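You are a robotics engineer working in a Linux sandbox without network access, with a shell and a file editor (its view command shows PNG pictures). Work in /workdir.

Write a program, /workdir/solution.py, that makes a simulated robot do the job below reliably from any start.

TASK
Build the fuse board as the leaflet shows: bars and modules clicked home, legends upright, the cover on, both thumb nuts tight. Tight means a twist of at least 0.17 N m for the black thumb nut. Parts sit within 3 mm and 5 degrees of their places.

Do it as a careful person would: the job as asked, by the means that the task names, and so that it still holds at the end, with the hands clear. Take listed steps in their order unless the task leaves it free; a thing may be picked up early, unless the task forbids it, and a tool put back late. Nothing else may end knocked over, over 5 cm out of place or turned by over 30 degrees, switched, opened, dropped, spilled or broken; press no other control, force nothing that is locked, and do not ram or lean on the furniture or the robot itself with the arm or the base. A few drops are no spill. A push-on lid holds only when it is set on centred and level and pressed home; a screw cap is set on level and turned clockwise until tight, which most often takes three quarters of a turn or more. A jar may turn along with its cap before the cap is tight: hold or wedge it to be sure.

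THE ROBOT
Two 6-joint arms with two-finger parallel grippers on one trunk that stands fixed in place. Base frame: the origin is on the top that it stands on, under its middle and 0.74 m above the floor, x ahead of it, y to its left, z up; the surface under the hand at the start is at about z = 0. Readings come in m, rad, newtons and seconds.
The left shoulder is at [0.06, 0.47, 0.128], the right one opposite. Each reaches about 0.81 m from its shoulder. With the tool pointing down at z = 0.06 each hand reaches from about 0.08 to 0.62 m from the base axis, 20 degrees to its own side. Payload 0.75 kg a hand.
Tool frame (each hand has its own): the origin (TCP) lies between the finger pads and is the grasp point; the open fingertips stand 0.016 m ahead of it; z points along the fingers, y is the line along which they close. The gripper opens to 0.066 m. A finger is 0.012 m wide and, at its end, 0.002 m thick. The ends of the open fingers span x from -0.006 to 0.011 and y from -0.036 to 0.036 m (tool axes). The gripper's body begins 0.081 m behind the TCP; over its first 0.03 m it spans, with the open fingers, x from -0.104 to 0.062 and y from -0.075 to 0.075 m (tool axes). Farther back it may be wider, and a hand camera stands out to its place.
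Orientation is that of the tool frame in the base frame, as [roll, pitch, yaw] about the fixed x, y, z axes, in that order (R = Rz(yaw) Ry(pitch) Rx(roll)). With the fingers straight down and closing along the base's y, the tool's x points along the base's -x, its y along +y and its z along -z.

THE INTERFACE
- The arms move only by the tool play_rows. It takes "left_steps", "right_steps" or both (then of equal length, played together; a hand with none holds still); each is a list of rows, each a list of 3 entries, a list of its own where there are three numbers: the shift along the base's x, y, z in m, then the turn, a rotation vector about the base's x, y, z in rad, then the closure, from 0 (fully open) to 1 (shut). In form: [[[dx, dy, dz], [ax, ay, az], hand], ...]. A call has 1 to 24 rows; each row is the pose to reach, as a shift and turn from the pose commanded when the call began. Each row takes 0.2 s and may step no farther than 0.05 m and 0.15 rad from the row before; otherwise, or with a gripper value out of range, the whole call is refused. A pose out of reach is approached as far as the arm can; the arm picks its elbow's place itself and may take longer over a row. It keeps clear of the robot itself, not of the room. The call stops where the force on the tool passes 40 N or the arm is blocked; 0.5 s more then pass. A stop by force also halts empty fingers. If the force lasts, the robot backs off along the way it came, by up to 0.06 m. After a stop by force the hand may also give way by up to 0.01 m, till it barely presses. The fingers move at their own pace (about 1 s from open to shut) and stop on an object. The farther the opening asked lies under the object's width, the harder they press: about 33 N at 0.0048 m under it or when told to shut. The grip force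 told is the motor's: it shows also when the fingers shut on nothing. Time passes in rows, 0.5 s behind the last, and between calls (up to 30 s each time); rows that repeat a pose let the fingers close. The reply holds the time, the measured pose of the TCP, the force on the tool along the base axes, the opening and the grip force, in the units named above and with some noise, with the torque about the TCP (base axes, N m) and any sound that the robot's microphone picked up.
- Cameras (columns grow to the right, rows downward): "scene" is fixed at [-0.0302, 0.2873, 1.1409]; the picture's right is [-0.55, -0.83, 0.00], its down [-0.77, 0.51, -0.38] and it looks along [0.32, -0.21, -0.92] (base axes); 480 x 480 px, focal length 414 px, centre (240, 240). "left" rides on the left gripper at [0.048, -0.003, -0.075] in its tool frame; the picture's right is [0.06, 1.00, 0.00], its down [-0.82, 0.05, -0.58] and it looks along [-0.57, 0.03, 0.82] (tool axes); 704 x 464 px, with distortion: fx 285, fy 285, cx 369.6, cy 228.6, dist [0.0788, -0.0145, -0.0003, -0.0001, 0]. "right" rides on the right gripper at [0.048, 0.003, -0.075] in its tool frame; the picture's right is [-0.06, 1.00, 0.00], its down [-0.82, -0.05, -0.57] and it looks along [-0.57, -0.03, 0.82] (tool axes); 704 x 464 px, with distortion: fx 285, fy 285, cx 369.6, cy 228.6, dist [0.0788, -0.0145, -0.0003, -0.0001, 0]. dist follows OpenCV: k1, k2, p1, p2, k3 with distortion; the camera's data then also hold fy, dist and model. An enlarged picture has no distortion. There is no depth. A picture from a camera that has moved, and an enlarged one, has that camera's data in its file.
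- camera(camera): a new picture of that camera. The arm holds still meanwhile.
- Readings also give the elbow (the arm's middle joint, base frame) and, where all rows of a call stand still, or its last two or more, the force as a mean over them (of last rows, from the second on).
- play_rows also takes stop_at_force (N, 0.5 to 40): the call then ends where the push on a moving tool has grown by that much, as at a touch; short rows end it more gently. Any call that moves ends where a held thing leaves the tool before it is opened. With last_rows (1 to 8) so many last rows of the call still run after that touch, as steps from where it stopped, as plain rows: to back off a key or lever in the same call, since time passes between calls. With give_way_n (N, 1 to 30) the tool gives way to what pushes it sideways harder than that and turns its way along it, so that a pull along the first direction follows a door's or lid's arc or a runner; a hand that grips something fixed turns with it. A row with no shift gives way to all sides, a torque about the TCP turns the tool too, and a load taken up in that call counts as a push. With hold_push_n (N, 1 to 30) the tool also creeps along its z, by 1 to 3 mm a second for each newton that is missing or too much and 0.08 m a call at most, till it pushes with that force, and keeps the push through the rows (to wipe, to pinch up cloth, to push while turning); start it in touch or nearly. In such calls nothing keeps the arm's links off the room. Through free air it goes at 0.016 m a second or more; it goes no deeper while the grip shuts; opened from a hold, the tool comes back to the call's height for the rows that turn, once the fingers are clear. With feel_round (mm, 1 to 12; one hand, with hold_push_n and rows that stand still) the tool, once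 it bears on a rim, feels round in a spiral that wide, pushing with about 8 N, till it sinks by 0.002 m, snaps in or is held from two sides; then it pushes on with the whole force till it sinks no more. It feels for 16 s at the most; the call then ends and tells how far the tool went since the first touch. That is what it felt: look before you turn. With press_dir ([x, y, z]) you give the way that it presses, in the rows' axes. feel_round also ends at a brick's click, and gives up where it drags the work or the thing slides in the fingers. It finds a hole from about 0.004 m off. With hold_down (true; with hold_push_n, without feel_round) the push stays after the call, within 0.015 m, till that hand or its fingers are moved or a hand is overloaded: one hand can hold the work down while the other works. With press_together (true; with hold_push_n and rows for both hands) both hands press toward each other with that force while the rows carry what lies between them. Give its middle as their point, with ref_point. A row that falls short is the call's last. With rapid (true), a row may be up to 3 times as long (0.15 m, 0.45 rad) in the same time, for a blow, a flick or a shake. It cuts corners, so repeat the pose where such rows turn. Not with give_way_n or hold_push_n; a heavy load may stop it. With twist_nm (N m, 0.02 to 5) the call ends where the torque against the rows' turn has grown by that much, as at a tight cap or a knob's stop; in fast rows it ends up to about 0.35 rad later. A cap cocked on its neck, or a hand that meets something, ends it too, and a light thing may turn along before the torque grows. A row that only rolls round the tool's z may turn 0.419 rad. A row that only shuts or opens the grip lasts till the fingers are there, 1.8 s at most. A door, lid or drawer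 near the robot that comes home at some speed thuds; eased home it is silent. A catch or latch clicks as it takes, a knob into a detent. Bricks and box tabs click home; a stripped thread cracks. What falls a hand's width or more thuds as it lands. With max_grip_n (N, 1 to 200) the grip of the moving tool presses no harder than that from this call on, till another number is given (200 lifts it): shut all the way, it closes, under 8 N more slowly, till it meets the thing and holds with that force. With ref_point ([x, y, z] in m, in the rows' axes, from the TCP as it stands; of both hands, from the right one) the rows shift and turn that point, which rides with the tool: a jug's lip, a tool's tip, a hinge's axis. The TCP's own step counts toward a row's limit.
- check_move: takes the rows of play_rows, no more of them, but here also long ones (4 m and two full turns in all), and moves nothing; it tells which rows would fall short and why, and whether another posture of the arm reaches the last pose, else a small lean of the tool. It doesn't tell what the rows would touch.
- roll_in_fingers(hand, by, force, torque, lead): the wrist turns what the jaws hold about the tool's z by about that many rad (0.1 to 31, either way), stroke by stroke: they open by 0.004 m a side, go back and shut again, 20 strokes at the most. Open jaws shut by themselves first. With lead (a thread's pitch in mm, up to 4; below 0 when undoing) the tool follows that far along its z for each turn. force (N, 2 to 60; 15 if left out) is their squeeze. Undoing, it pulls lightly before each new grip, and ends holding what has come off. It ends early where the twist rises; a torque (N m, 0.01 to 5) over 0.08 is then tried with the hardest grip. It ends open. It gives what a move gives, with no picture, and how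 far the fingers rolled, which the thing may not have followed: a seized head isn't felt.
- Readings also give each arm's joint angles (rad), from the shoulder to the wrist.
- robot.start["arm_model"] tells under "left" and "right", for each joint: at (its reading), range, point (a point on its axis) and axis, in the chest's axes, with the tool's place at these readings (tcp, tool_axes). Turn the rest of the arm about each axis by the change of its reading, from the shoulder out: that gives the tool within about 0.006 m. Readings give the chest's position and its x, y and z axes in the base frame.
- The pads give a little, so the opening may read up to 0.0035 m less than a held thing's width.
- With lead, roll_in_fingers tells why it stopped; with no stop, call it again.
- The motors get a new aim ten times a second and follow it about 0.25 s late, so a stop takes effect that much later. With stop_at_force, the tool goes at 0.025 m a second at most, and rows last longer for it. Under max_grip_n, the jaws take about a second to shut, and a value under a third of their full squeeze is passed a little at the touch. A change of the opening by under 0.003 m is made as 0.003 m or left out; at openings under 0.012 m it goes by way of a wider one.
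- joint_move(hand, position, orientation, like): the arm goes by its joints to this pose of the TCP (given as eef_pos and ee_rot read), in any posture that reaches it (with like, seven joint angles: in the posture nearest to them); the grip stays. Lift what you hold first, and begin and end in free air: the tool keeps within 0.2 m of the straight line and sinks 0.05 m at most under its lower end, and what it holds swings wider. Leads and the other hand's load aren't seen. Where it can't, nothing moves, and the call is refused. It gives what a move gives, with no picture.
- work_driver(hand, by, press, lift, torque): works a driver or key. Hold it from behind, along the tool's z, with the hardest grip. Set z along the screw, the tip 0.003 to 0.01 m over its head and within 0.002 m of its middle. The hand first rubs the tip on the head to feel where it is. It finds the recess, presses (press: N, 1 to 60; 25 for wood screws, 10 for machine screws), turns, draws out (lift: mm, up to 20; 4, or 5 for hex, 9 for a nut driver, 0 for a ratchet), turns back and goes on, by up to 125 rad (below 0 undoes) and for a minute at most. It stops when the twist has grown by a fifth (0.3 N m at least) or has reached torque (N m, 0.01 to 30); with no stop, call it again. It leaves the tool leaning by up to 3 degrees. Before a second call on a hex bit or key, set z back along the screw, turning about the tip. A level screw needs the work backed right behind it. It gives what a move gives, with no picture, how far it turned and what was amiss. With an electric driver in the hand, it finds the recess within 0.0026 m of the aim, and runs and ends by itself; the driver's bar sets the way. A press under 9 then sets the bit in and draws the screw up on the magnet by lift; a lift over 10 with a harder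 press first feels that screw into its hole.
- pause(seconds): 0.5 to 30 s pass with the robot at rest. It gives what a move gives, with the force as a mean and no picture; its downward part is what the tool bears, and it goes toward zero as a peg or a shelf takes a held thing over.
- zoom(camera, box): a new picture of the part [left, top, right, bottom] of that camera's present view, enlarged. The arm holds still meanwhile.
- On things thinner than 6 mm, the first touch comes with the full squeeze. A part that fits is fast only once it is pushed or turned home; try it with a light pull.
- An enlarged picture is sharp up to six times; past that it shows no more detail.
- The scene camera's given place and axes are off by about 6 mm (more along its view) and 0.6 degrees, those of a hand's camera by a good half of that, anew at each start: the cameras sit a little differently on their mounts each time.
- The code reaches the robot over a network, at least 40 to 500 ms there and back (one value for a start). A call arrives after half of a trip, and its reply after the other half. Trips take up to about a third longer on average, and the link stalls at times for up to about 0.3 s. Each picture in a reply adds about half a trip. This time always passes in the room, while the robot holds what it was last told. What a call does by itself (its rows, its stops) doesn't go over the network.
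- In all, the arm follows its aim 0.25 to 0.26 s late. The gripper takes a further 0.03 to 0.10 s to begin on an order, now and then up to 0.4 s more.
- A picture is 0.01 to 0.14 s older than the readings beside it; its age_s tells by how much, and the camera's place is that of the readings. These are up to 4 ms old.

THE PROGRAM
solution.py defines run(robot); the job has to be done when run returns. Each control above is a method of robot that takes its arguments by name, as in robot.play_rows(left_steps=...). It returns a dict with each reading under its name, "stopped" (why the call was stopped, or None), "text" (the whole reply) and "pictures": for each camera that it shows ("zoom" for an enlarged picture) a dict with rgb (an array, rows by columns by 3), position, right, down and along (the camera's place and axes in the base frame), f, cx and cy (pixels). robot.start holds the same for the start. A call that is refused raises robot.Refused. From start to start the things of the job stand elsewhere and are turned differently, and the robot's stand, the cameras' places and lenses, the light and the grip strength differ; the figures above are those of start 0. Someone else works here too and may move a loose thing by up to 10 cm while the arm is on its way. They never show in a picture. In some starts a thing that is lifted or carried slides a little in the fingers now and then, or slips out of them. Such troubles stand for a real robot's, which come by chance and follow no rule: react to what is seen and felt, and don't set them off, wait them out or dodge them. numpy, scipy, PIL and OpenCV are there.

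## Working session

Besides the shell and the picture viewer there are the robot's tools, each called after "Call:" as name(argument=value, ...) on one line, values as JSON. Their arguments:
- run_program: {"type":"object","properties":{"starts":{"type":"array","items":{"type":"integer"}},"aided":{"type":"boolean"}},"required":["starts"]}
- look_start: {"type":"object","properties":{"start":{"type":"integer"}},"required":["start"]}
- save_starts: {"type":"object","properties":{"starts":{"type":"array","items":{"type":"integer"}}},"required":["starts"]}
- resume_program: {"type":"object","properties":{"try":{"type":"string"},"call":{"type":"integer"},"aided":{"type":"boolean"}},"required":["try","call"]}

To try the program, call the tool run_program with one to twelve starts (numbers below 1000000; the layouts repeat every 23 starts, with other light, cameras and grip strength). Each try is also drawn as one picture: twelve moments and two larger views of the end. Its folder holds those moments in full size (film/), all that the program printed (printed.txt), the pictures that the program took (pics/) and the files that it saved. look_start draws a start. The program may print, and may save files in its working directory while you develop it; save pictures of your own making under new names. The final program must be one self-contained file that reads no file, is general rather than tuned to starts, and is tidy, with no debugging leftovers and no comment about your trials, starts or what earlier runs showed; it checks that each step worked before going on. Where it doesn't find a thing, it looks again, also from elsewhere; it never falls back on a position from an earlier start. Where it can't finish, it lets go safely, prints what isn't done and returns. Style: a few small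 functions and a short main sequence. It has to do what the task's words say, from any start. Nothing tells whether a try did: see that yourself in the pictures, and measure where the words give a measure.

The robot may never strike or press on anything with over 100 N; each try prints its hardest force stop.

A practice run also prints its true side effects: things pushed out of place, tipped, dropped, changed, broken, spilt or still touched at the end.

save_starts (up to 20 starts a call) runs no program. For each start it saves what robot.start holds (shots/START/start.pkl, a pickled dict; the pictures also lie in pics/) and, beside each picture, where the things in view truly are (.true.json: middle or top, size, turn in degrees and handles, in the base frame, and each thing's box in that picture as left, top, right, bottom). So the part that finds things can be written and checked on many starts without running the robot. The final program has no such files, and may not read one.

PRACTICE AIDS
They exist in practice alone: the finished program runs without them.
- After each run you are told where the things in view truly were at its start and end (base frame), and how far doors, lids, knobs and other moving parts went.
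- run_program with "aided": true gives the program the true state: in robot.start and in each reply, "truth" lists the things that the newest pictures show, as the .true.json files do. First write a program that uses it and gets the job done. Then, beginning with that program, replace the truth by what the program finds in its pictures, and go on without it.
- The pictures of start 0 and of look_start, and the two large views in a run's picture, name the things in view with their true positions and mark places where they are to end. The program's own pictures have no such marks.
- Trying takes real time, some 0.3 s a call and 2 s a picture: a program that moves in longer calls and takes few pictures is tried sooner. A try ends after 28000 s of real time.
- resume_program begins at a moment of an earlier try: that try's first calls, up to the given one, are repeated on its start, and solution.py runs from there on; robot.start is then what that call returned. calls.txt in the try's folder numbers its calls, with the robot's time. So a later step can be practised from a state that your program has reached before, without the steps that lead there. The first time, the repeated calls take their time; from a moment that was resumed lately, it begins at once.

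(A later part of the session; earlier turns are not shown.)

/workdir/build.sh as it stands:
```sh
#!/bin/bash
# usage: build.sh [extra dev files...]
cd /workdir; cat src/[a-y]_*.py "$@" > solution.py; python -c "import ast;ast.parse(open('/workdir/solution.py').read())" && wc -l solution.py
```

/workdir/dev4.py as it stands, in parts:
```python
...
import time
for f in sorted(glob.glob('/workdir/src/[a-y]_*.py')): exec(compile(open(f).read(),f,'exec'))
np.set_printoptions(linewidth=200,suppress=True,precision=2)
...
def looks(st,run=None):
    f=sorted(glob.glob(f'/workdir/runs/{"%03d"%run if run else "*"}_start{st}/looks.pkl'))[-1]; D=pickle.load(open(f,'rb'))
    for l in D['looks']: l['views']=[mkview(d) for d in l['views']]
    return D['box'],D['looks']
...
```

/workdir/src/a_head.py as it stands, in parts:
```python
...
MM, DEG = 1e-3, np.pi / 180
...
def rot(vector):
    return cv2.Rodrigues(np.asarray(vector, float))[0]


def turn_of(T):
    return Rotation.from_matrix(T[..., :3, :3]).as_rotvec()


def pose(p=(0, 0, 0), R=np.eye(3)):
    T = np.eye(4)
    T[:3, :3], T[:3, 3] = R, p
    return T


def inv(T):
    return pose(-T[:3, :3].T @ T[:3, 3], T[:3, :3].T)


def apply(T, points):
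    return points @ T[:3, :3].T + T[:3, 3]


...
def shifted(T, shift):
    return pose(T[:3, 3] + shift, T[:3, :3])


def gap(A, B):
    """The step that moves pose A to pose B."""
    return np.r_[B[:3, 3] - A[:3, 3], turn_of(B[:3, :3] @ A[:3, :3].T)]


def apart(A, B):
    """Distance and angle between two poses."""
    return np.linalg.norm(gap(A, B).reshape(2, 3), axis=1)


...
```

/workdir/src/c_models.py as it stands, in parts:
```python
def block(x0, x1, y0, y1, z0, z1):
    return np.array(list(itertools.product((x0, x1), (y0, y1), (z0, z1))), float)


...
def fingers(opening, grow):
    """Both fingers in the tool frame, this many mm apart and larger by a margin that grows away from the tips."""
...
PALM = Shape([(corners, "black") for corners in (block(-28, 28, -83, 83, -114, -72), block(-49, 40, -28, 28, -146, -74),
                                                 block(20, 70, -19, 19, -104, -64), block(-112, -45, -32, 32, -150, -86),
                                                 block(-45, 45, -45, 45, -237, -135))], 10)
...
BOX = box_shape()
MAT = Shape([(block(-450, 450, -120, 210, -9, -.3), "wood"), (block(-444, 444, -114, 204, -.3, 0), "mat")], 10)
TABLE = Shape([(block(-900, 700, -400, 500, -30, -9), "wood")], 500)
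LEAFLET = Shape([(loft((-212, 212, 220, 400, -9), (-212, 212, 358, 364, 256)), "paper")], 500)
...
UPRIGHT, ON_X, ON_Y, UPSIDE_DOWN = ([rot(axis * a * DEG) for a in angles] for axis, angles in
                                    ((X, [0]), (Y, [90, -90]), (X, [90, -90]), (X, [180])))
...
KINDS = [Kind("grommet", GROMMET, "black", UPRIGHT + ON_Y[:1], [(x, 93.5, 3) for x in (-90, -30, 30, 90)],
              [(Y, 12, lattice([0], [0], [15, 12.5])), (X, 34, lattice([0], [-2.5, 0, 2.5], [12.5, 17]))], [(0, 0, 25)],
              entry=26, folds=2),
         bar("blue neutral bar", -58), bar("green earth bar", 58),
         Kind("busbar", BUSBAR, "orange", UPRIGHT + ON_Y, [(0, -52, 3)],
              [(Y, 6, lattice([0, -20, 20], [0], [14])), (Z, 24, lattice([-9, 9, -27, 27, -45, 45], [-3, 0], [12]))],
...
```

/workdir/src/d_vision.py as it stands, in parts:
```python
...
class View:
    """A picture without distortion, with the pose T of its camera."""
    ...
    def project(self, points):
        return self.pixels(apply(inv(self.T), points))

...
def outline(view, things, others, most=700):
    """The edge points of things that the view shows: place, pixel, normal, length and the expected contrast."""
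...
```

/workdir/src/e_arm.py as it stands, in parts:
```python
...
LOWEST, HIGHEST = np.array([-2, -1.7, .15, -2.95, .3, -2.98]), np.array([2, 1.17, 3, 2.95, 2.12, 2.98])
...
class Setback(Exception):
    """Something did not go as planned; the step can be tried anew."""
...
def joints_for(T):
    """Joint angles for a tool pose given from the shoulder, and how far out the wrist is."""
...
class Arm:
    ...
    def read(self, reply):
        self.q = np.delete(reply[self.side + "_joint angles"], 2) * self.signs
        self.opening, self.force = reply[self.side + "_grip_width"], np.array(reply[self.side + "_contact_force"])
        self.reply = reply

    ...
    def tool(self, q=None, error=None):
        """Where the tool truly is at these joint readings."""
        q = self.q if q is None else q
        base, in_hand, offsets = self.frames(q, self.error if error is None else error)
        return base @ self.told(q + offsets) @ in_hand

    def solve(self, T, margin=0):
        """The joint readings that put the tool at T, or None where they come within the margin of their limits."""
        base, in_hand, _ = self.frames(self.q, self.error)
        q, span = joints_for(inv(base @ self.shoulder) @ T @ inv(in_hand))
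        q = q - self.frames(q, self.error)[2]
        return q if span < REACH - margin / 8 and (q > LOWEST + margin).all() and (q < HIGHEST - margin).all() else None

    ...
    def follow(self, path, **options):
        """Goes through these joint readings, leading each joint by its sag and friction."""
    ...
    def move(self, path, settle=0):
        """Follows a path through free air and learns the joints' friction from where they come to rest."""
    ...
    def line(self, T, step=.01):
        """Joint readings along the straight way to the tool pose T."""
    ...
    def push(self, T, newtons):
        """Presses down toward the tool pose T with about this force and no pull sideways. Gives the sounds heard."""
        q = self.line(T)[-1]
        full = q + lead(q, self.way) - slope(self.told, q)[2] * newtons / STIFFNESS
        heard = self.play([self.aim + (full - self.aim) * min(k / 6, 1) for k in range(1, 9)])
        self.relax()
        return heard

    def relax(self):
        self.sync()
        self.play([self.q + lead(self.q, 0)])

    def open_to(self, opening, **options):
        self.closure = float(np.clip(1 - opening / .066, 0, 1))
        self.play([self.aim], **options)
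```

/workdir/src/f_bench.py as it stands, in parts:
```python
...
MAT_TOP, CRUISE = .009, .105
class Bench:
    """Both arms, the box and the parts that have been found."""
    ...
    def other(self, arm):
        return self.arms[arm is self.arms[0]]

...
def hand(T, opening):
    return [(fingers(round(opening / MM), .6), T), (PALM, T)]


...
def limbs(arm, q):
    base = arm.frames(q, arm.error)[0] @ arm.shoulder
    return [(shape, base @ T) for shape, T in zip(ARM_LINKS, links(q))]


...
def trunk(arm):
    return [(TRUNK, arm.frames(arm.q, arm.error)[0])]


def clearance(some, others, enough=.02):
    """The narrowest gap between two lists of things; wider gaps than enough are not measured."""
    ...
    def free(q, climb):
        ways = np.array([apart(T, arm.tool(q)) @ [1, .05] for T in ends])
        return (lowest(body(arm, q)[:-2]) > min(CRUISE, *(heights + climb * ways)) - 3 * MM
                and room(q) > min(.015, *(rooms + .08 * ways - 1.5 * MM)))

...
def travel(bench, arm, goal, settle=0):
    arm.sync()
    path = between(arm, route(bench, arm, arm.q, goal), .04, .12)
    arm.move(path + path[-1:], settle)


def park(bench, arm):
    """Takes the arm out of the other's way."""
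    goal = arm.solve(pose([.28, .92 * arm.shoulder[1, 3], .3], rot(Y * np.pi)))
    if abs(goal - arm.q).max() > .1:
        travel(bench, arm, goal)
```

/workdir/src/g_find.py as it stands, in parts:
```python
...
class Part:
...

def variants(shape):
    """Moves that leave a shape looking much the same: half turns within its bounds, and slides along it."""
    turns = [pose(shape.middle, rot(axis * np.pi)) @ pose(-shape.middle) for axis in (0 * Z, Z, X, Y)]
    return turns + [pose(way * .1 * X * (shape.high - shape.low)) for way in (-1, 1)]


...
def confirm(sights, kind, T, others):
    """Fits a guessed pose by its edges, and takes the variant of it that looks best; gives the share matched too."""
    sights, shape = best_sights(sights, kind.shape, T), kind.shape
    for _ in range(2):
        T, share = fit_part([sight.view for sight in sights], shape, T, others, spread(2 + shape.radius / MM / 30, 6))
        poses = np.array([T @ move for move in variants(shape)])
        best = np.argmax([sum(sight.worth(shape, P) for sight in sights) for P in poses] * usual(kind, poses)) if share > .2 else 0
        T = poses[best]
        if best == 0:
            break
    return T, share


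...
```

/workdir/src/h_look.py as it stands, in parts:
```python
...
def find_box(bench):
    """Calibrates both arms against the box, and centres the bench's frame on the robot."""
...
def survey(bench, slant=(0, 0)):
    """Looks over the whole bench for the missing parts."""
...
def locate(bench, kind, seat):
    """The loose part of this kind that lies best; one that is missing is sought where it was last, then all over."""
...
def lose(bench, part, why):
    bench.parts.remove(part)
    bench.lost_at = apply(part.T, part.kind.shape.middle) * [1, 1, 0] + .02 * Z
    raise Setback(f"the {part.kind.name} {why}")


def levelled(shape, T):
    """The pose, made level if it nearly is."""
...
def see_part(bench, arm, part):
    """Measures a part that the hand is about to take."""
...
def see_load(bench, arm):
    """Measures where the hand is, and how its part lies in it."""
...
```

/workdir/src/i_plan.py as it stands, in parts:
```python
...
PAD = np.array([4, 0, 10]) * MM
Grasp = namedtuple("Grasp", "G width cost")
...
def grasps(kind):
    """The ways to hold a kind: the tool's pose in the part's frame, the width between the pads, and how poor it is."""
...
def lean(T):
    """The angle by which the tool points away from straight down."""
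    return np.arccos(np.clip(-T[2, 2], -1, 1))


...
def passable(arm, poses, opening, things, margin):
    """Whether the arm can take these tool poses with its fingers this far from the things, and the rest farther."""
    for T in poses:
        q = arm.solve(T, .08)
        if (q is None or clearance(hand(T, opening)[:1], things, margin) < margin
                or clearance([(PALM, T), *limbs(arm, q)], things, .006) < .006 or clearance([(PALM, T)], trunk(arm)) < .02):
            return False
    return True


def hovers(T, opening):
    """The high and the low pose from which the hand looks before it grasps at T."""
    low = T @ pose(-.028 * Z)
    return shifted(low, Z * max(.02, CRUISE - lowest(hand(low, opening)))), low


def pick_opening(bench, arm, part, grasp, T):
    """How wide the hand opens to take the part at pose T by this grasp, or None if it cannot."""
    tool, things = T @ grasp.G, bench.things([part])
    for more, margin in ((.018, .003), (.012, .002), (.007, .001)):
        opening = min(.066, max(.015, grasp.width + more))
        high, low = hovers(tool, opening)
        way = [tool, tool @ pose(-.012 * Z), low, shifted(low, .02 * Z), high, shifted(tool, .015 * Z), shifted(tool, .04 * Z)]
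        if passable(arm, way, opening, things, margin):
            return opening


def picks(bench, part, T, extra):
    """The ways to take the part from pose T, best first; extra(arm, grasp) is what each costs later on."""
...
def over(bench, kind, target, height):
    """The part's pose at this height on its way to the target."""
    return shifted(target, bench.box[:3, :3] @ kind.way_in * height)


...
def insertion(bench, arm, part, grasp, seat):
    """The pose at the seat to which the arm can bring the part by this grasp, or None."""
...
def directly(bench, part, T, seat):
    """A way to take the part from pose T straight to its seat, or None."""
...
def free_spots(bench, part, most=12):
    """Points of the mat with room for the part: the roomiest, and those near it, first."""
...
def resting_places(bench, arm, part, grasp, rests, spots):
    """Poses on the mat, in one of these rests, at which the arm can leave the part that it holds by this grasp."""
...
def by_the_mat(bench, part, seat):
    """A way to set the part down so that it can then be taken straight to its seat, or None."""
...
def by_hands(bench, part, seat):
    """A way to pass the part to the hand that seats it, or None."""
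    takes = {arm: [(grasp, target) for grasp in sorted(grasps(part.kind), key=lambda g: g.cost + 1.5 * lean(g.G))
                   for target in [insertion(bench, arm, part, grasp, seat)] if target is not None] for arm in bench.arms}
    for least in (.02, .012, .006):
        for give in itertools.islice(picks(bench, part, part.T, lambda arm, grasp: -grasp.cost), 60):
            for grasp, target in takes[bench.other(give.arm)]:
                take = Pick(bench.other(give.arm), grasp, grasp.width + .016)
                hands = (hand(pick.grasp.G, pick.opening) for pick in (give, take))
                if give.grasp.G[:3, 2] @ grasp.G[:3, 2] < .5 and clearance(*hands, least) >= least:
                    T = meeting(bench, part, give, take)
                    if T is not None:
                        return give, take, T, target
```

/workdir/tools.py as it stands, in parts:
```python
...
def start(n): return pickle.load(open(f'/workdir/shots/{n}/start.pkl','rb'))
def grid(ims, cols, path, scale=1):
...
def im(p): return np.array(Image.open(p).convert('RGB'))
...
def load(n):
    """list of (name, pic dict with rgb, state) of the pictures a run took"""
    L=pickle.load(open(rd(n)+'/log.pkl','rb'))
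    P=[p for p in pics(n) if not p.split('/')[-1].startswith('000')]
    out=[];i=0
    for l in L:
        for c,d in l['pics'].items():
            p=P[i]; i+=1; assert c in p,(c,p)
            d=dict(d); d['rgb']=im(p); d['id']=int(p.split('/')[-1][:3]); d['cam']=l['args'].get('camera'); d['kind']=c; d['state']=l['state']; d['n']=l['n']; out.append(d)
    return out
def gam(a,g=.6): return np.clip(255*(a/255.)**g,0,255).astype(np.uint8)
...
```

```bash
cd /workdir && cat > src/j_work.py <<'E'


# ---------------------------------------------------------------- handling

def reach(bench, arm, T):
    goal = arm.solve(T)
    if goal is None:
        raise Setback(f"the {arm.side} arm does not reach there")
    travel(bench, arm, goal)


def close_on(pick, part):
    arm, grasp = pick.arm, pick.grasp
    arm.move(arm.line(part.T @ grasp.G, .007), settle=1)
    LOG("at grasp", gap(part.T @ grasp.G, arm.tool()) / U)
    arm.open_to(0)
    LOG("width", arm.opening / MM, grasp.width / MM)
    if not -.005 < arm.opening - grasp.width < .003:
        let_go(arm, pick.opening)
        raise Setback(f"the fingers missed the {part.kind.name}")
    arm.held, arm.grip = part, grasp.G


def let_go(arm, opening, back=.03):
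    """Opens the hand where it is and draws it back along the fingers."""
    arm.relax()
    if arm.held:
        arm.held.T, arm.held = arm.tool() @ inv(arm.grip), None
    arm.open_to(opening)
    arm.move(arm.line(arm.tool() @ pose(-back * Z)))


def pick_up(bench, pick, part):
    arm, planned = pick.arm, part.T
    LOG("pick", part.kind.name, arm.side, lean(part.T @ pick.grasp.G) / DEG, pick.grasp.G[:3, 3] / MM, pick.grasp.G[:3, 2], pick.opening)
    park(bench, bench.other(arm))
    reach(bench, arm, hovers(part.T @ pick.grasp.G, pick.opening)[0])
    see_part(bench, arm, part)
    part.T = levelled(part.kind.shape, part.T)
    opening = apart(planned, part.T)[1] < 20 * DEG and pick_opening(bench, arm, part, pick.grasp, part.T)
    if not opening:
        raise Setback(f"the {part.kind.name} lies otherwise than it seemed")
    arm.open_to(opening)
    arm.move(arm.line(hovers(part.T @ pick.grasp.G, opening)[1]))
    see_part(bench, arm, part)
    part.T = levelled(part.kind.shape, part.T)
    close_on(pick, part)
    arm.move(arm.line(shifted(arm.tool(), .025 * Z), .006))


def set_down(bench, arm, T):
    """Leaves the held part on the mat at pose T."""
    opening = arm.opening + .014
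    LOG("set down", T[:3, 3] / MM, lean(T @ arm.grip) / DEG)
    reach(bench, arm, shifted(T, .03 * Z) @ arm.grip)
    see_load(bench, arm)
    arm.move(arm.line(shifted(T, .005 * Z) @ arm.grip), settle=1)
    arm.follow(arm.line(shifted(T, -.003 * Z) @ arm.grip, .002))
    LOG("down", gap(T @ arm.grip, arm.tool()) / U)
    let_go(arm, opening)


def hand_over(bench, give, take, T):
    """Passes the held part to the other hand at pose T."""
    part = give.arm.held
    LOG("hand over", T[:3, 3] / MM, give.grasp.G[:3, 3] / MM, give.grasp.G[:3, 2], take.grasp.G[:3, 3] / MM, take.grasp.G[:3, 2])
    reach(bench, give.arm, T @ give.arm.grip)
    see_load(bench, give.arm)
    reach(bench, take.arm, part.T @ take.grasp.G @ pose(-.07 * Z))
    take.arm.open_to(take.opening)
    for back in (.03, 0):
        see_part(bench, take.arm, part)
        if back:
            take.arm.move(take.arm.line(part.T @ take.grasp.G @ pose(-back * Z)))
    close_on(take, part)
    let_go(give.arm, give.opening, .07)
    park(bench, give.arm)


def fetch(bench, kind, seat):
    """Gets a part into a hand that can seat it, turning it on the mat or between the hands if need be.

    Gives the arm and the pose that the part is to take.
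    """
    part = locate(bench, kind, seat)
    way = directly(bench, part, part.T, seat)
    if not way:
        turn = by_the_mat(bench, part, seat)
        if turn:
            pick_up(bench, turn[0], part)
            set_down(bench, turn[0].arm, turn[1])
            part.T = turn[1]
            way = directly(bench, part, part.T, seat)
    if way:
        pick_up(bench, way[0], part)
        return way[0].arm, way[1]
    way = by_hands(bench, part, seat)
    if not way:
        part.misses += 1
        lose(bench, part, "cannot be taken as it lies")
    pick_up(bench, way[0], part)
    hand_over(bench, *way[:3])
    return way[1].arm, way[3]


def bring(bench, arm, target):
    """Steers the held part to just over its seat."""
    part = arm.held
    kind, corners = part.kind, block(*np.c_[part.kind.shape.low, part.kind.shape.high].ravel()[:4], 0, 0)
    reach(bench, arm, over(bench, kind, target, CRUISE - target[2, 3]) @ arm.grip)
    see_load(bench, arm)
    for k, height in enumerate(kind.entry + np.array([.016, .006, .004, .003, .002, .002])):
        goal = over(bench, kind, target, height)
        arm.move(arm.line(goal @ arm.grip, .01 if k == 0 else .004), settle=int(k > 0))
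        see_load(bench, arm)
        off = abs(apply(part.T, corners) - apply(goal, corners))[:, :2].max()
        LOG("servo", height / MM, gap(goal, part.T) / U, off / MM)
        if k > 0 and off < .5 * MM:
            break


def insert(bench, arm, target):
    part = arm.held
    kind, opening = part.kind, max(.014, arm.opening + .007)
    bring(bench, arm, target)
    for height in (max(kind.entry - .005, .001), 0):
        heard = arm.follow(arm.line(over(bench, kind, target, height) @ arm.grip, .002))[0]
        LOG("in", height / MM, gap(target @ arm.grip, arm.tool()) / U, arm.force, heard)
        see_load(bench, arm)
        LOG("seen", gap(target, part.T) / U)
    for newtons in (8, 16, 24):
        heard = arm.push(target @ arm.grip, newtons)
        LOG("pushed", newtons, gap(target @ arm.grip, arm.tool()) / U, heard)
        see_load(bench, arm)
        LOG("seen", gap(target, part.T) / U)
        if heard:
            break
    let_go(arm, opening)
    part.T, part.seated = target, True
    see_part(bench, arm, part)
    LOG("left", gap(target, part.T) / U)
    part.T = target


def recover(bench):
    """Frees both hands after a setback."""
    for arm in bench.arms:
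        arm.relax()
        if arm.held:
            part = arm.held
            if arm.opening < .002:
                arm.held = None
                arm.open_to(.03)
                bench.parts.remove(part)
                bench.lost_at = arm.tool()[:3, 3] * [1, 1, 0] + .02 * Z
                continue
            grasp = Grasp(arm.grip, arm.opening, 0)
            arm.move(arm.line(shifted(arm.tool(), .03 * Z)))
            for T in resting_places(bench, arm, part, grasp, part.kind.rests + ON_X + ON_Y + UPSIDE_DOWN, list(free_spots(bench, part))):
                set_down(bench, arm, T)
                break


def fit_in(bench, kind, seat):
    for _ in range(4):
        try:
            insert(bench, *fetch(bench, kind, bench.box @ seat))
            return True
        except Setback as setback:
            LOG("SETBACK", setback)
            recover(bench)
    return False
E
cat > x_dev.py <<'E'


import os, time, pickle, traceback
U = np.repeat([MM, DEG], 3)
DEV = dict(n=0, t0=time.time(), t=0, calls=0, log=open("log.txt", "w", buffering=1))
def _f(a):
    if isinstance(a, np.ndarray): return "[" + " ".join(_f(x) for x in a.ravel()) + "]"
    if isinstance(a, (float, np.floating)): return ("%.2f" if abs(a) < 1 else "%.1f") % a
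    return str(a)
def LOG(*a): DEV["log"].write("%5.0f c%d %s\n" % (DEV["t"], DEV["calls"], " ".join(_f(x) for x in a)))
def FOUND(name, T, share, gain, right):
    if name.startswith("=>"): LOG(name, T[:3, 3] / MM, T[2, :3], share, gain * 1e6, right)
def CALL(arm, control, arguments):
    r = arm.reply; DEV["t"] = r["t"]; DEV["calls"] += 1
    extra = {k: v for k, v in r.items() if not k.startswith(("left_", "right_", "chest")) and k not in ("t", "text", "pictures", "stopped", "truth")}
    if r["stopped"] or extra or "short" in r["text"] or "reach" in r["text"]: LOG("REPLY", control, r["stopped"], extra, r["text"][:300].replace("\n", " | "))
def _draw(v, things, others):
    a = np.ascontiguousarray(np.clip(255 * (v.rgb / 255.) ** .7, 0, 255).astype(np.uint8))
    P, uv, n, L, *_ = outline(v, things, others, 9999); t = np.c_[n[:, 1], -n[:, 0]] * np.minimum(L, 30)[:, None] * .2
    for p, q in zip(uv - t, uv + t): cv2.line(a, tuple(np.int32(p * 16)), tuple(np.int32(q * 16)), (255, 0, 255), 1, cv2.LINE_AA, 4)
    return a
def SHOW(tag, views, things, *rest):
    others = []
    if isinstance(things, Bench): th = things.things(); things, others = th[:1] + th[4:], th[1:4]
    else: others, rest = rest[0], rest[1:]
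    for v in views if isinstance(views, list) else [views]:
        DEV["n"] += 1; a = _draw(v, things, others)
        cv2.putText(a, "%d %s" % (DEV["n"], tag), (5, 20), 0, .6, (255, 255, 0), 2)
        cv2.imwrite("s%03d.jpg" % DEV["n"], a[..., ::-1])
        names = {id(s): k for k, s in SHAPES.items()}
        pickle.dump(dict(tag=tag, png=cv2.imencode(".png", v.rgb)[1], f=v.f, centre=v.centre, T=v.T, free=np.packbits(v.free), shape=v.free.shape,
                         things=[(names.get(id(s)), T) for s, T in things], others=[(names.get(id(s)), T) for s, T in others]), open("s%03d.pkl" % DEV["n"], "wb"))
    LOG("#%d" % DEV["n"], tag, *rest)
SHAPES = dict(box=BOX, mat=MAT, table=TABLE, leaflet=LEAFLET, **{k.name: k.shape for k in KINDS})
E
cat > x_main1.py <<'E'
def run(robot):
    bench = Bench(robot)
    try:
        find_box(bench)
        LOG("box", bench.box[:3, 3] / MM, turn_of(bench.box) / DEG)
        survey(bench)
        pickle.dump(dict(box=bench.box, parts=[(p.kind.name, p.T) for p in bench.parts], arms=[(a.error, a.mount, a.q) for a in bench.arms]), open("state.pkl", "wb"))
        for kind, seats in TODO(robot):
            for k in seats:
                LOG("=====", kind.name, k, round(time.time() - DEV["t0"]))
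                print(kind.name, fit_in(bench, kind, kind.seats[k]), end="; ")
    except Exception:
        LOG(traceback.format_exc()); print(traceback.format_exc()[-400:])
    print(os.getcwd(), round(time.time() - DEV["t0"]))
def TODO(robot):
    return [(KINDS[0], [0]), (KINDS[6], [0])]
E
python - <<'E'
p='/workdir/src/g_find.py'; s=open(p).read()
s=s.replace('''def variants(shape):
    """Moves that leave a shape looking much the same: half turns within its bounds, and slides along it."""
    turns = [pose(shape.middle, rot(axis * np.pi)) @ pose(-shape.middle) for axis in (0 * Z, Z, X, Y)]
''','''def variants(kind):
    """Moves that leave a part looking much the same: half turns within its bounds, and slides along it."""
    shape, axes = kind.shape, (0 * Z, Y, X, Z)[:4 if kind.folds == 1 else 2]
    turns = [pose(shape.middle, rot(axis * np.pi)) @ pose(-shape.middle) for axis in axes]
''').replace('variants(shape)]','variants(kind)]')
open(p,'w').write(s)
p='/workdir/src/i_plan.py'; s=open(p).read()
s=s.replace("if give.grasp.G[:3, 2] @ grasp.G[:3, 2] < .5 and","if -.9 < give.grasp.G[:3, 2] @ grasp.G[:3, 2] < .5 and")
open(p,'w').write(s)
E
cat > dev5.py <<'E'
from tools import *
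import time,sys,os
for f in sorted(glob.glob('/workdir/src/[a-y]_*.py')): exec(compile(open(f).read(),f,'exec'))
np.set_printoptions(linewidth=200,suppress=True,precision=2)
U=np.repeat([MM,DEG],3); KN={k.name:k for k in KINDS}
SHAPES = dict(box=BOX, mat=MAT, table=TABLE, leaflet=LEAFLET, **{k.name: k.shape for k in KINDS})
def LOG(*a): pass
FOUND=SHOW=CALL=LOG
class Fake:
    class Refused(Exception): pass
    def __init__(s): s.start=start(0)
def rundir(run,st): return sorted(glob.glob(f'/workdir/runs/{"%03d"%run if run else "*"}_start{st}'))[-1]
def bench_of(parts,box=None):
    b=Bench(Fake()); b.box=pose([.305,.045,.009],rot(-Z*np.pi/2)) if box is None else box
    b.parts=[Part(KN[n],levelled(KN[n].shape,T)) for n,T in parts]
    for a in b.arms: a.q=a.solve(pose([.28, .92 * a.shoulder[1, 3], .3], rot(Y * np.pi)))
    return b
def shot(run,st,n):
    d=pickle.load(open(rundir(run,st)+'/s%03d.pkl'%n,'rb'))
    v=View(dict(rgb=cv2.imdecode(d['png'],1),f=d['f'],cx=d['centre'][0]+.5,cy=d['centre'][1]+.5,position=d['T'][:3,3],right=d['T'][:3,0],down=d['T'][:3,1],along=d['T'][:3,2]))
    v.free=np.unpackbits(d['free'])[:np.prod(d['shape'])].reshape(d['shape'])
    return v,[(SHAPES[n],T) for n,T in d['things'] if n],[(SHAPES[n],T) for n,T in d['others'] if n]
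def draw(v,things,others=[],scale=1,g=.7,crop=None,col=(255,0,255),a=None):
    if a is None: a=cv2.resize(gam(v.rgb,g),None,fx=scale,fy=scale,interpolation=cv2.INTER_CUBIC)
    if things:
        P,uv,n,L,c,*_=outline(v,things,others,9999); t=np.c_[n[:,1],-n[:,0]]*np.minimum(L,30)[:,None]*.25
        for p,q in zip(uv-t,uv+t): cv2.line(a,tuple(np.int32(((p+.5)*scale-.5)*16)),tuple(np.int32(((q+.5)*scale-.5)*16)),col,1,cv2.LINE_AA,4)
    if crop is not None: a=a[max(0,int(crop[1]*scale)):int(crop[3]*scale),max(0,int(crop[0]*scale)):int(crop[2]*scale)]
    return np.ascontiguousarray(a)
def closeup(v,shape,T,others=[],size=300,over=True,g=.6,pad=1.15):
    c=v.project(apply(T,shape.middle)); r=pad*shape.radius*v.f/np.linalg.norm(v.T[:3,3]-apply(T,shape.middle)); s=size/2/r
    A=np.array([[s,0,size/2-s*c[0]],[0,s,size/2-s*c[1]]]); a=cv2.warpAffine(gam(v.rgb,g),A,(size,size),flags=cv2.INTER_CUBIC)
    if over:
        P,uv,n,L,*_=outline(v,[(shape,T)],others,9999); t=np.c_[n[:,1],-n[:,0]]*np.minimum(L,30)[:,None]*.2
        for p,q in zip(uv-t,uv+t): cv2.line(a,tuple(np.int32((p*s+A[:,2])*16)),tuple(np.int32((q*s+A[:,2])*16)),(255,0,255),1,cv2.LINE_AA,4)
    return a
E
cat > sheet.py <<'E'
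from tools import *
import sys
# sheet.py RUN cols scale ST:n,n-m ...
run,cols,scale=int(sys.argv[1]),int(sys.argv[2]),float(sys.argv[3]); out=[]
for a in sys.argv[4:]:
    st,ks=a.split(':'); d=sorted(glob.glob(f'/workdir/runs/{"%03d"%run if run else "*"}_start{st}'))[-1]
    for k in ks.split(','):
        k=list(map(int,k.split('-')))
        for n in range(k[0],k[-1]+1): out.append(im(d+'/s%03d.jpg'%n))
grid(out,cols,'/workdir/v/a.png',scale)
E
cat > t33.py <<'E'
from dev5 import *
def desc(p,part): return '%s lean %.0f ins %.0f w%.0f o%.0f pt %s'%(p.arm.side[0],lean(part.T@p.grasp.G)/DEG,lean(p.grasp.G)/DEG,p.grasp.width/MM,p.opening/MM,(apply(p.grasp.G,PAD)/MM).round())
for st in sys.argv[1:]:
    if os.path.exists(st): D=pickle.load(open(st,'rb')); b=bench_of(D['parts'],D['box'])
    else: b=bench_of(pickle.load(open(f'v/found{st}.pkl','rb')))
    print('start',st)
    for kind in KINDS:
        for seat in kind.seats:
            seat=b.box@seat; t=time.time()
            if not any(p.kind is kind and not p.seated for p in b.parts): continue
            part=locate(b,kind,seat); w=directly(b,part,part.T,seat)
            if w: s='direct '+desc(w[0],part)
            else:
                w=by_the_mat(b,part,seat)
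                if w: s='MAT '+desc(w[0],part)+' to %s'%(w[1][:3,3]/MM).round()
                else:
                    w=by_hands(b,part,seat)
                    s='HANDS '+desc(w[0],part)+' | '+desc(w[1],part)+' at %s'%(w[2][:3,3]/MM).round() if w else 'NONE!!!!'
            if len(sys.argv)==2 or not s.startswith('direct') or ' lean 0 ins 0' not in s: print('  %-17s %s up %s %.1fs'%(kind.name,(part.T[:3,3]/MM).round(),part.T[2,:3].round(1),time.time()-t),s)
            part.T,part.seated=seat,True
E
export OMP_NUM_THREADS=1; python t33.py 0
```

```text
start 0
  grommet           [492. 189.   9.] up [-0. -0.  1.] 0.6s direct l lean 10 ins 10 w12 o30 pt [ 0.  0. 15.]
  grommet           [533. 323.  -2.] up [-0.2 -0.2  1. ] 2.3s NONE!!!!
  grommet           [437. 446.   8.] up [-0.  -0.1  1. ] 0.4s direct l lean 10 ins 10 w12 o19 pt [ 0.  0. 15.]
  grommet           [500. 442.   8.] up [ 0. -0.  1.] 0.3s direct l lean 30 ins 30 w12 o30 pt [ 0.  0. 15.]
  blue neutral bar  [473.  80.  16.] up [-0.  1.  0.] 3.5s NONE!!!!
  green earth bar   [480. -16.   9.] up [-0.  0.  1.] 2.6s MAT r lean 20 ins 20 w14 o32 pt [12.  0. 13.] to [ 276. -144.    9.]
  busbar            [ 492. -331.    9.] up [ 0. -0.  1.] 0.4s direct r lean 0 ins 0 w6 o24 pt [20.  0. 14.]
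  red main switch   [ 170. -163.   23.] up [1.  0.2 0. ] 0.5s MAT r lean 30 ins 60 w45 o57 pt [ 0.  0. 61.] to [ 264. -148.    9.]
  white trip switch [ 370. -150.    8.] up [0. 0. 1.] 0.5s direct r lean 30 ins 30 w45 o63 pt [ 0.  0. 61.]
  black breaker     [ 370. -313.    8.] up [-0. -0.  1.] 0.3s direct r lean 20 ins 20 w45 o63 pt [ 0.  0. 58.]
  purple breaker    [ 245. -215.    8.] up [-0.  0.  1.] 0.5s direct r lean 20 ins 20 w45 o63 pt [ 0.  0. 58.]
  purple breaker    [ 370. -362.    8.] up [ 0. -0.  1.] 0.2s direct r lean 10 ins 10 w45 o63 pt [ 4.  0. 58.]
  yellow breaker    [ 245. -313.    8.] up [0. 0. 1.] 0.5s direct r lean 10 ins 10 w45 o63 pt [ 0.  0. 61.]
  blue breaker      [ 370. -264.    8.] up [0. 0. 1.] 0.4s direct r lean 0 ins 0 w45 o63 pt [ 4.  0. 58.]
  blue breaker      [ 245. -362.    8.] up [0. 0. 1.] 0.1s direct r lean 0 ins 0 w45 o63 pt [ 4.  0. 58.]
  green breaker     [ 370. -215.    8.] up [0. 0. 1.] 0.3s direct r lean 0 ins 0 w45 o63 pt [ 4.  0. 58.]
  grey blank        [ 129. -225.    7.] up [ 1.  -0.   0.2] 0.2s direct r lean 50 ins 30 w45 o63 pt [ 3.  0. 61.]
  cover             [297. 367.   8.] up [ 0. -0.  1.] 0.2s direct l lean 0 ins 0 w52 o66 pt [ 0.  0. 42.]
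  thumb nut         [447. 190.   8.] up [0. 0. 1.] 0.2s direct l lean 0 ins 0 w25 o37 pt [-4.  0. 10.]
  thumb nut         [448. -98.   8.] up [0. 0. 1.] 0.1s direct r lean 0 ins 0 w25 o37 pt [ 3.  2. 10.]
```

```bash
cd /workdir && export OMP_NUM_THREADS=1; cat > t34.py <<'E'
from dev5 import *
b=bench_of(pickle.load(open(f'v/found0.pkl','rb')))
kind=KINDS[1]; seat=b.box@kind.seats[0]; part=locate(b,kind,seat)
print(len(grasps(kind)))
P=list(itertools.islice(picks(b,part,part.T,lambda a,g:-g.cost),60)); print(len(P))
for p in P[:60:4]: print(p.arm.side,p.grasp.width,p.opening,(apply(p.grasp.G,PAD)/MM).round(),p.grasp.G[:3,2],p.grasp.G[:3,0])
for arm in b.arms:
    T=[g for g in grasps(kind) if insertion(b,arm,part,g,seat) is not None]; print(arm.side,len(T),sorted(set((round(apply(g.G,PAD)[0]/MM),round(g.G[0,2],1)) for g in T)))
E
python t34.py
```

```text
1440
0
left 10 [(-28, np.float64(0.0)), (-12, np.float64(0.0)), (0, np.float64(0.0)), (12, np.float64(0.0)), (28, np.float64(0.0))]
right 0 []
```

```bash
cd /workdir && export OMP_NUM_THREADS=1; python - <<'E'
p='/workdir/src/i_plan.py'; s=open(p).read()
s=s.replace('''or clearance([(PALM, T), *limbs(arm, q)], things, .006) < .006 or clearance([(PALM, T)], trunk(arm)) < .02):''','''or clearance([(PALM, T), *limbs(arm, q)], things, MM) < 0 or clearance([(PALM, T)], trunk(arm)) < .012):''').replace('with its fingers this far from the things, and the rest farther.','with its fingers this far from the things.')
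open(p,'w').write(s)
E
(python t33.py 0 4 1 5 > v/o1.txt 2>&1 & python t33.py 13 20 2 > v/o2.txt 2>&1; wait; cat v/o1.txt v/o2.txt | grep -v 'breaker.*direct\|grommet.*direct'); ./build.sh x_dev.py x_main1.py
```

```text
start 0
  grommet           [533. 323.  -2.] up [-0.2 -0.2  1. ] 2.3s NONE!!!!
  blue neutral bar  [473.  80.  16.] up [-0.  1.  0.] 3.6s NONE!!!!
  green earth bar   [480. -16.   9.] up [-0.  0.  1.] 2.8s MAT r lean 20 ins 20 w14 o32 pt [12.  0. 13.] to [ 276. -144.    9.]
  red main switch   [ 170. -163.   23.] up [1.  0.2 0. ] 0.5s MAT r lean 30 ins 60 w45 o57 pt [ 0.  0. 61.] to [ 264. -148.    9.]
  white trip switch [ 370. -150.    8.] up [0. 0. 1.] 0.5s direct r lean 30 ins 30 w45 o63 pt [ 0.  0. 61.]
  grey blank        [ 129. -225.    7.] up [ 1.  -0.   0.2] 0.2s direct r lean 50 ins 30 w45 o63 pt [ 3.  0. 61.]
start 4
  green earth bar   [458. -85.  15.] up [0. 1. 0.] 3.9s NONE!!!!
  busbar            [ 274. -418.    6.] up [-0.1  1.   0.2] 2.7s NONE!!!!
  red main switch   [ 188. -117.   24.] up [ 1.  -0.  -0.1] 0.2s MAT r lean 35 ins 60 w45 o63 pt [ 0.  0. 61.] to [ 264. -148.    9.]
  white trip switch [ 370. -150.    8.] up [0. 0. 1.] 0.3s direct r lean 30 ins 30 w45 o63 pt [ 0.  0. 61.]
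  grey blank        [ 140. -257.   12.] up [-1.  -0.1  0. ] 0.3s MAT l lean 40 ins 50 w45 o63 pt [-3.  0. 61.] to [ 248. -212.    9.]
  thumb nut         [431.  -1.   8.] up [ 0. -0.  1.] 1.9s NONE!!!!
start 1
  grommet           [500. 174.   9.] up [0. 0. 1.] 1.4s MAT l lean 0 ins 0 w34 o41 pt [ 0. -2. 12.] to [460. 248.   9.]
  green earth bar   [444.  97.  16.] up [ 0.   1.  -0.2] 6.1s NONE!!!!
  red main switch   [119. -46.  16.] up [1.  0.  0.2] 0.3s MAT r lean 21 ins 60 w45 o57 pt [ 7.  0. 58.] to [ 264. -148.    9.]
  white trip switch [ 374. -111.   26.] up [ 1. -0.  0.] 2.2s NONE!!!!
start 5
  grommet           [549. 322.   6.] up [0. 1. 0.] 2.0s NONE!!!!
  blue neutral bar  [469.  82.  15.] up [-0.  1. -0.] 5.7s NONE!!!!
  green earth bar   [462. -34.  15.] up [ 0.  1. -0.] 3.2s NONE!!!!
  red main switch   [ 142. -186.   21.] up [1.  0.1 0. ] 0.2s MAT r lean 29 ins 60 w45 o63 pt [ 0.  0. 61.] to [ 264. -148.    9.]
  white trip switch [ 370. -150.    8.] up [0. 0. 1.] 0.3s direct r lean 30 ins 30 w45 o63 pt [ 0.  0. 61.]
  grey blank        [ 227. -389.   21.] up [ 1.   0.  -0.2] 0.3s MAT r lean 41 ins 60 w45 o63 pt [ 4.  0. 61.] to [ 248. -344.    9.]
  thumb nut         [363. 207.   9.] up [-0.1 -0.   1. ] 0.1s direct l lean 7 ins 0 w25 o32 pt [ 3.  2. 10.]
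start 13
  blue neutral bar  [474.  54.  16.] up [0. 1. 0.] 3.5s NONE!!!!
  green earth bar   [444.  17.  16.] up [ 0.   1.  -0.1] 5.3s NONE!!!!
  busbar            [ 403. -398.    7.] up [0. 0. 1.] 0.6s MAT r lean 10 ins 10 w6 o24 pt [-20.   0.  14.] to [ 450. -336.    9.]
  red main switch   [ 245. -150.    7.] up [0. 0. 1.] 0.3s direct l lean 30 ins 30 w45 o63 pt [ 0.  0. 61.]
  white trip switch [ 370. -150.    8.] up [0. 0. 1.] 0.5s direct r lean 30 ins 30 w45 o63 pt [ 0.  0. 61.]
  grey blank        [ 120. -296.    6.] up [1.  0.  0.2] 0.5s MAT r lean 41 ins 40 w45 o57 pt [ 3.  0. 61.] to [ 248. -296.    9.]
  thumb nut         [ 455. -149.    6.] up [0. 0. 1.] 1.6s NONE!!!!
start 20
  grommet           [542. 302.   8.] up [0.2 1.  0.1] 1.9s NONE!!!!
  green earth bar   [428.  17.  16.] up [-0.  1.  0.] 5.0s NONE!!!!
  red main switch   [ 200. -136.   27.] up [ 1.  -0.  -0.1] 0.2s MAT r lean 38 ins 60 w45 o63 pt [ 0.  0. 61.] to [ 244. -152.    9.]
  white trip switch [332. -98.  25.] up [ 1. -0.  0.] 2.9s NONE!!!!
  grey blank        [ 159. -278.   16.] up [-1.   0.1 -0.1] 1.5s NONE!!!!
  thumb nut         [ 486. -111.    9.] up [ 0. -0.  1.] 0.7s MAT r lean 10 ins 10 w25 o32 pt [-2.  3.  9.] to [ 456. -132.    9.]
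start 2
  grommet           [417. 407.   8.] up [0.  0.1 1. ] 1.1s MAT l lean 5 ins 0 w34 o52 pt [ 0. -2. 12.] to [456. 376.   9.]
  blue neutral bar  [430. 156.  16.] up [-0.  1.  0.] 5.8s NONE!!!!
  green earth bar   [453.  55.  17.] up [ 0.   1.  -0.1] 5.2s NONE!!!!
  busbar            [ 524. -289.   10.] up [ 0.1 -0.2  1. ] 0.1s direct r lean 10 ins 10 w6 o24 pt [ 0.  0. 14.]
  red main switch   [ 163. -152.   24.] up [ 1.  -0.1 -0.1] 0.2s MAT r lean 35 ins 60 w45 o63 pt [ 0.  0. 58.] to [ 264. -148.    9.]
  white trip switch [ 370. -150.    8.] up [0. 0. 1.] 0.3s direct r lean 30 ins 30 w45 o63 pt [ 0.  0. 61.]
  thumb nut         [465. -86.   9.] up [-0. -0.  1.] 0.8s MAT r lean 10 ins 10 w25 o32 pt [-4.  0.  9.] to [ 456. -132.    9.]
1598 solution.py
```

```bash
cd /workdir && export OMP_NUM_THREADS=1; cat > t34.py <<'E'
from dev5 import *
import dev5, collections
NM={id(s):n for n,s in SHAPES.items()}
WHY=collections.Counter()
def passable2(arm, poses, opening, things, margin):
    for k,T in enumerate(poses):
        q = arm.solve(T, .08)
        if q is None: WHY[arm.side[0],k,'ik',tuple(np.flatnonzero(((qq:=joints_for(inv(arm.shoulder)@T))[0]<LOWEST+.08)|(qq[0]>HIGHEST-.08)).tolist()),bool(qq[1]>.58)]+=1; return False
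        for th in things:
            if clearance(hand(T, opening)[:1], [th], margin) < margin: WHY[arm.side[0],k,'fing',NM[id(th[0])],margin]+=1; return False
            if clearance([(PALM, T), *limbs(arm, q)], [th], MM) < 0: WHY[arm.side[0],k,'palm',NM[id(th[0])]]+=1; return False
        if clearance([(PALM, T)], trunk(arm)) < .012: WHY[arm.side[0],k,'trunk']+=1; return False
    WHY['ok']+=1
    return True
dev5.passable=passable2
for a in sys.argv[1:]:
    st,name,*idx=a.split(':')
    if os.path.exists(st): D=pickle.load(open(st,'rb')); b=bench_of(D['parts'],D['box'])
    else: b=bench_of(pickle.load(open(f'v/found{st}.pkl','rb')))
    kind=[k for k in KINDS if k.name.startswith(name)][0]; seat=b.box@kind.seats[0]
    b.parts=[p for p in b.parts if KINDS.index(p.kind)>=KINDS.index(kind)]
    part=[p for p in b.parts if p.kind is kind]; part=max(part,key=lambda p:p.T[0,3]) if not idx else min(part,key=lambda p:abs(p.T[1,3]*1000-float(idx[0])))
    WHY.clear(); P=list(picks(b,part,part.T,lambda a,g:0)); print(a,(part.T[:3,3]/MM).round(),'picks',len(P),[(k,v) for k,v in WHY.most_common(7) if k[-1] not in (.003,.002)])
    print('   ',sorted(set((p.arm.side[0],round(p.grasp.width/MM),round(lean(p.grasp.G)/DEG)) for p in P)))
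E
python t34.py 0:blue 4:green 4:busbar 4:thumb:0 1:green 1:white 5:grommet 13:thumb:-149 20:white 20:grey
```

```text
0:blue [473.  80.  16.] picks 0 [(('l', 0, 'fing', 'mat', 0.001), 114), (('r', 0, 'fing', 'mat', 0.001), 36), (('l', 4, 'ik', (), True), 6)]
    []
4:green [458. -85.  15.] picks 12 [(('r', 0, 'fing', 'mat', 0.001), 128), ('ok', 12), (('r', 4, 'ik', (), True), 3), (('r', 2, 'ik', (), True), 2), (('r', 3, 'ik', (), True), 1)]
    [('r', 24, 90)]
4:busbar [ 274. -418.    6.] picks 0 [(('r', 0, 'fing', 'mat', 0.001), 145), (('r', 0, 'fing', 'table', 0.001), 51)]
    []
4:thumb:0 [431.  -1.   8.] picks 4 [(('l', 0, 'fing', 'box', 0.001), 26), (('r', 0, 'fing', 'box', 0.001), 21)]
    [('l', 25, 30), ('l', 25, 40), ('r', 25, 20)]
1:green [444.  97.  16.] picks 0 [(('l', 0, 'fing', 'box', 0.001), 237), (('r', 0, 'fing', 'box', 0.001), 51)]
    []
1:white [ 374. -111.   26.] picks 5 [(('r', 0, 'palm', 'blue breaker'), 42), (('r', 0, 'fing', 'green breaker', 0.001), 14), (('r', 0, 'palm', 'mat'), 7)]
    [('r', 45, 80), ('r', 45, 90)]
5:grommet [549. 322.   6.] picks 0 [(('l', 0, 'fing', 'mat', 0.001), 51), (('l', 0, 'fing', 'table', 0.001), 34), (('l', 0, 'palm', 'leaflet'), 13)]
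    []
13:thumb:-149 [ 455. -149.    6.] picks 0 [(('r', 0, 'fing', 'mat', 0.001), 79), (('r', 0, 'palm', 'box'), 21), (('l', 0, 'palm', 'box'), 3)]
    []
20:white [332. -98.  25.] picks 14 [('ok', 14), (('r', 0, 'fing', 'purple breaker', 0.001), 10), (('r', 0, 'palm', 'blue breaker'), 9)]
    [('r', 45, 70), ('r', 45, 80), ('r', 45, 90)]
20:grey [ 159. -278.   16.] picks 0 [(('r', 0, 'trunk'), 13), (('r', 0, 'fing', 'table', 0.001), 4), (('r', 1, 'trunk'), 3), (('r', 2, 'trunk'), 1)]
    []
```

```bash
cd /workdir && export OMP_NUM_THREADS=1; python - <<'E'
p='/workdir/src/i_plan.py'; s=open(p).read()
s=s.replace('''    tool, things = T @ grasp.G, bench.things([part])
    for more''','''    box, mat, table, *things = bench.things([part])
    tool = shifted(T, -Z * clearance([(part.kind.shape, T)], [mat, table], 0)) @ grasp.G
    if not passable(arm, [tool], grasp.width + .01, [mat, table], .7 * MM):
        return None
    for more''').replace("if passable(arm, way, opening, things, margin):\n            return opening","if passable(arm, way, opening, [box, *things], margin):\n            return opening")
open(p,'w').write(s)
E
./build.sh x_dev.py x_main1.py
```

```text
1601 solution.py
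```

Call:
run_program(starts=[3,6,17])

```text
start 3: the program ran to its end; ended at 198 s after 138 calls; force stops 0; side effects: none; picture: runs/012_start3/film.png
truly, at the start (base frame, m): slide-in grommet middle [0.434, 0.456, 0.021], turned -74.0 degrees; slide-in grommet middle [0.509, 0.509, 0.006], turned 27.0 degrees; slide-in grommet middle [0.444, 0.318, 0.021], turned -36.0 degrees; slide-in grommet middle [0.426, 0.257, 0.021], turned -76.0 degrees; orange busbar middle [0.517, -0.344, 0.021], turned -118.0 degrees; fuse board cover middle [0.305, 0.345, 0.033], turned -90.0 degrees; blue neutral bar middle [0.461, 0.123, 0.016], turned 149.0 degrees; green earth bar middle [0.43, -0.02, 0.016], turned 89.0 degrees; red main switch middle [0.151, 0.049, 0.023], turned 180.0 degrees; white trip switch middle [0.349, -0.141, 0.027], turned 113.0 degrees; black breaker middle [0.37, -0.318, 0.047], turned -90.0 degrees; purple breaker middle [0.245, -0.22, 0.047], turned -90.0 degrees; purple breaker middle [0.37, -0.367, 0.047], turned -90.0 degrees; yellow breaker middle [0.245, -0.318, 0.047], turned -90.0 degrees; blue breaker middle [0.37, -0.269, 0.047], turned -90.0 degrees; blue breaker middle [0.245, -0.367, 0.047], turned -90.0 degrees
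truly, at the end (base frame, m): slide-in grommet middle [0.434, 0.456, 0.021], turned -74.0 degrees; slide-in grommet middle [0.509, 0.509, 0.006], turned 27.0 degrees; slide-in grommet middle [0.444, 0.318, 0.021], turned -36.0 degrees; slide-in grommet middle [0.398, 0.13, 0.026], turned -90.0 degrees; orange busbar middle [0.517, -0.344, 0.021], turned -118.0 degrees; fuse board cover middle [0.305, 0.345, 0.033], turned -90.0 degrees; blue neutral bar middle [0.461, 0.123, 0.016], turned 149.0 degrees; green earth bar middle [0.43, -0.02, 0.016], turned 89.0 degrees; red main switch middle [0.151, 0.049, 0.023], turned 180.0 degrees; white trip switch middle [0.349, -0.141, 0.027], turned 113.0 degrees; black breaker middle [0.317, 0.069, 0.059], turned -92.0 degrees; purple breaker middle [0.245, -0.22, 0.047], turned -90.0 degrees; purple breaker middle [0.37, -0.367, 0.047], turned -90.0 degrees; yellow breaker middle [0.245, -0.318, 0.047], turned -90.0 degrees; blue breaker middle [0.37, -0.269, 0.047], turned -90.0 degrees; blue breaker middle [0.245, -0.367, 0.047], turned -90.0 degrees
grommet True; black breaker True; /workdir/runs/012_start3 268

start 6: the program ran to its end; ended at 198 s after 128 calls; force stops 0; side effects: none; picture: runs/012_start6/film.png
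truly, at the start (base frame, m): slide-in grommet middle [0.528, 0.48, 0.018], turned 24.0 degrees; slide-in grommet middle [0.46, 0.472, 0.021], turned 85.0 degrees; slide-in grommet middle [0.508, 0.403, 0.021], turned 116.0 degrees; slide-in grommet middle [0.475, 0.247, 0.021], turned -90.0 degrees; orange busbar middle [0.45, -0.36, 0.021], turned 89.0 degrees; fuse board cover middle [0.275, 0.407, 0.033], turned -119.0 degrees; blue neutral bar middle [0.453, 0.06, 0.016], turned -42.0 degrees; green earth bar middle [0.48, -0.021, 0.021], turned -90.0 degrees; red main switch middle [0.144, 0.039, 0.022], turned 169.0 degrees; white trip switch middle [0.37, -0.155, 0.047], turned -90.0 degrees; black breaker middle [0.37, -0.318, 0.047], turned -90.0 degrees; purple breaker middle [0.245, -0.22, 0.047], turned -90.0 degrees; purple breaker middle [0.37, -0.367, 0.047], turned -90.0 degrees; yellow breaker middle [0.245, -0.318, 0.047], turned -90.0 degrees; blue breaker middle [0.37, -0.269, 0.047], turned -90.0 degrees; blue breaker middle [0.245, -0.367, 0.047], turned -90.0 degrees
truly, at the end (base frame, m): slide-in grommet middle [0.528, 0.48, 0.018], turned 24.0 degrees; slide-in grommet middle [0.46, 0.472, 0.021], turned 85.0 degrees; slide-in grommet middle [0.508, 0.403, 0.021], turned 116.0 degrees; slide-in grommet middle [0.398, 0.13, 0.026], turned -90.0 degrees; orange busbar middle [0.45, -0.36, 0.021], turned 89.0 degrees; fuse board cover middle [0.275, 0.407, 0.033], turned -119.0 degrees; blue neutral bar middle [0.453, 0.06, 0.016], turned -42.0 degrees; green earth bar middle [0.48, -0.021, 0.021], turned -90.0 degrees; red main switch middle [0.144, 0.039, 0.022], turned 169.0 degrees; white trip switch middle [0.37, -0.155, 0.047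], turned -90.0 degrees; black breaker middle [0.305, 0.068, 0.058], turned -90.0 degrees; purple breaker middle [0.245, -0.22, 0.047], turned -90.0 degrees; purple breaker middle [0.37, -0.367, 0.047], turned -90.0 degrees; yellow breaker middle [0.245, -0.318, 0.047], turned -90.0 degrees; blue breaker middle [0.37, -0.269, 0.047], turned -90.0 degrees; blue breaker middle [0.245, -0.367, 0.047], turned -90.0 degrees
grommet True; black breaker True; /workdir/runs/012_start6 268

start 17: the program ran to its end; ended at 252 s after 129 calls; force stops 0; side effects: none; picture: runs/012_start17/film.png
truly, at the start (base frame, m): slide-in grommet middle [0.507, 0.226, 0.021], turned 155.0 degrees; slide-in grommet middle [0.513, 0.332, 0.021], turned -74.0 degrees; slide-in grommet middle [0.434, 0.269, 0.021], turned 36.0 degrees; slide-in grommet middle [0.438, 0.168, 0.021], turned 10.0 degrees; orange busbar middle [0.479, -0.3, 0.021], turned -90.0 degrees; fuse board cover middle [0.305, 0.295, 0.033], turned -90.0 degrees; blue neutral bar middle [0.436, 0.005, 0.016], turned 71.0 degrees; green earth bar middle [0.456, -0.092, 0.016], turned 178.0 degrees; red main switch middle [0.164, -0.186, 0.024], turned 180.0 degrees; white trip switch middle [0.37, -0.205, 0.047], turned -90.0 degrees; black breaker middle [0.37, -0.368, 0.047], turned -90.0 degrees; purple breaker middle [0.245, -0.27, 0.047], turned -90.0 degrees; purple breaker middle [0.37, -0.417, 0.047], turned -90.0 degrees; yellow breaker middle [0.245, -0.368, 0.047], turned -90.0 degrees; blue breaker middle [0.37, -0.319, 0.047], turned -90.0 degrees; blue breaker middle [0.245, -0.417, 0.047], turned -90.0 degrees
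truly, at the end (base frame, m): slide-in grommet middle [0.507, 0.226, 0.021], turned 155.0 degrees; slide-in grommet middle [0.434, 0.269, 0.021], turned 36.0 degrees; slide-in grommet middle [0.399, 0.08, 0.026], turned -90.0 degrees; fuse board cover middle [0.305, 0.295, 0.033], turned -90.0 degrees; blue neutral bar middle [0.436, 0.005, 0.016], turned 71.0 degrees; green earth bar middle [0.456, -0.092, 0.016], turned 178.0 degrees; red main switch middle [0.164, -0.186, 0.024], turned 180.0 degrees; white trip switch middle [0.37, -0.205, 0.047], turned -90.0 degrees; black breaker middle [0.305, 0.017, 0.058], turned -90.0 degrees; purple breaker middle [0.245, -0.27, 0.047], turned -90.0 degrees; purple breaker middle [0.37, -0.417, 0.047], turned -90.0 degrees; yellow breaker middle [0.245, -0.368, 0.047], turned -90.0 degrees; blue breaker middle [0.37, -0.319, 0.047], turned -90.0 degrees; blue breaker middle [0.245, -0.417, 0.047], turned -90.0 degrees; green breaker middle [0.37, -0.27, 0.047], turned -90.0 degrees; grey blank module middle [0.245, -0.319, 0.043], turned -90.0 degrees
grommet True; black breaker True; /workdir/runs/012_start17 322
```

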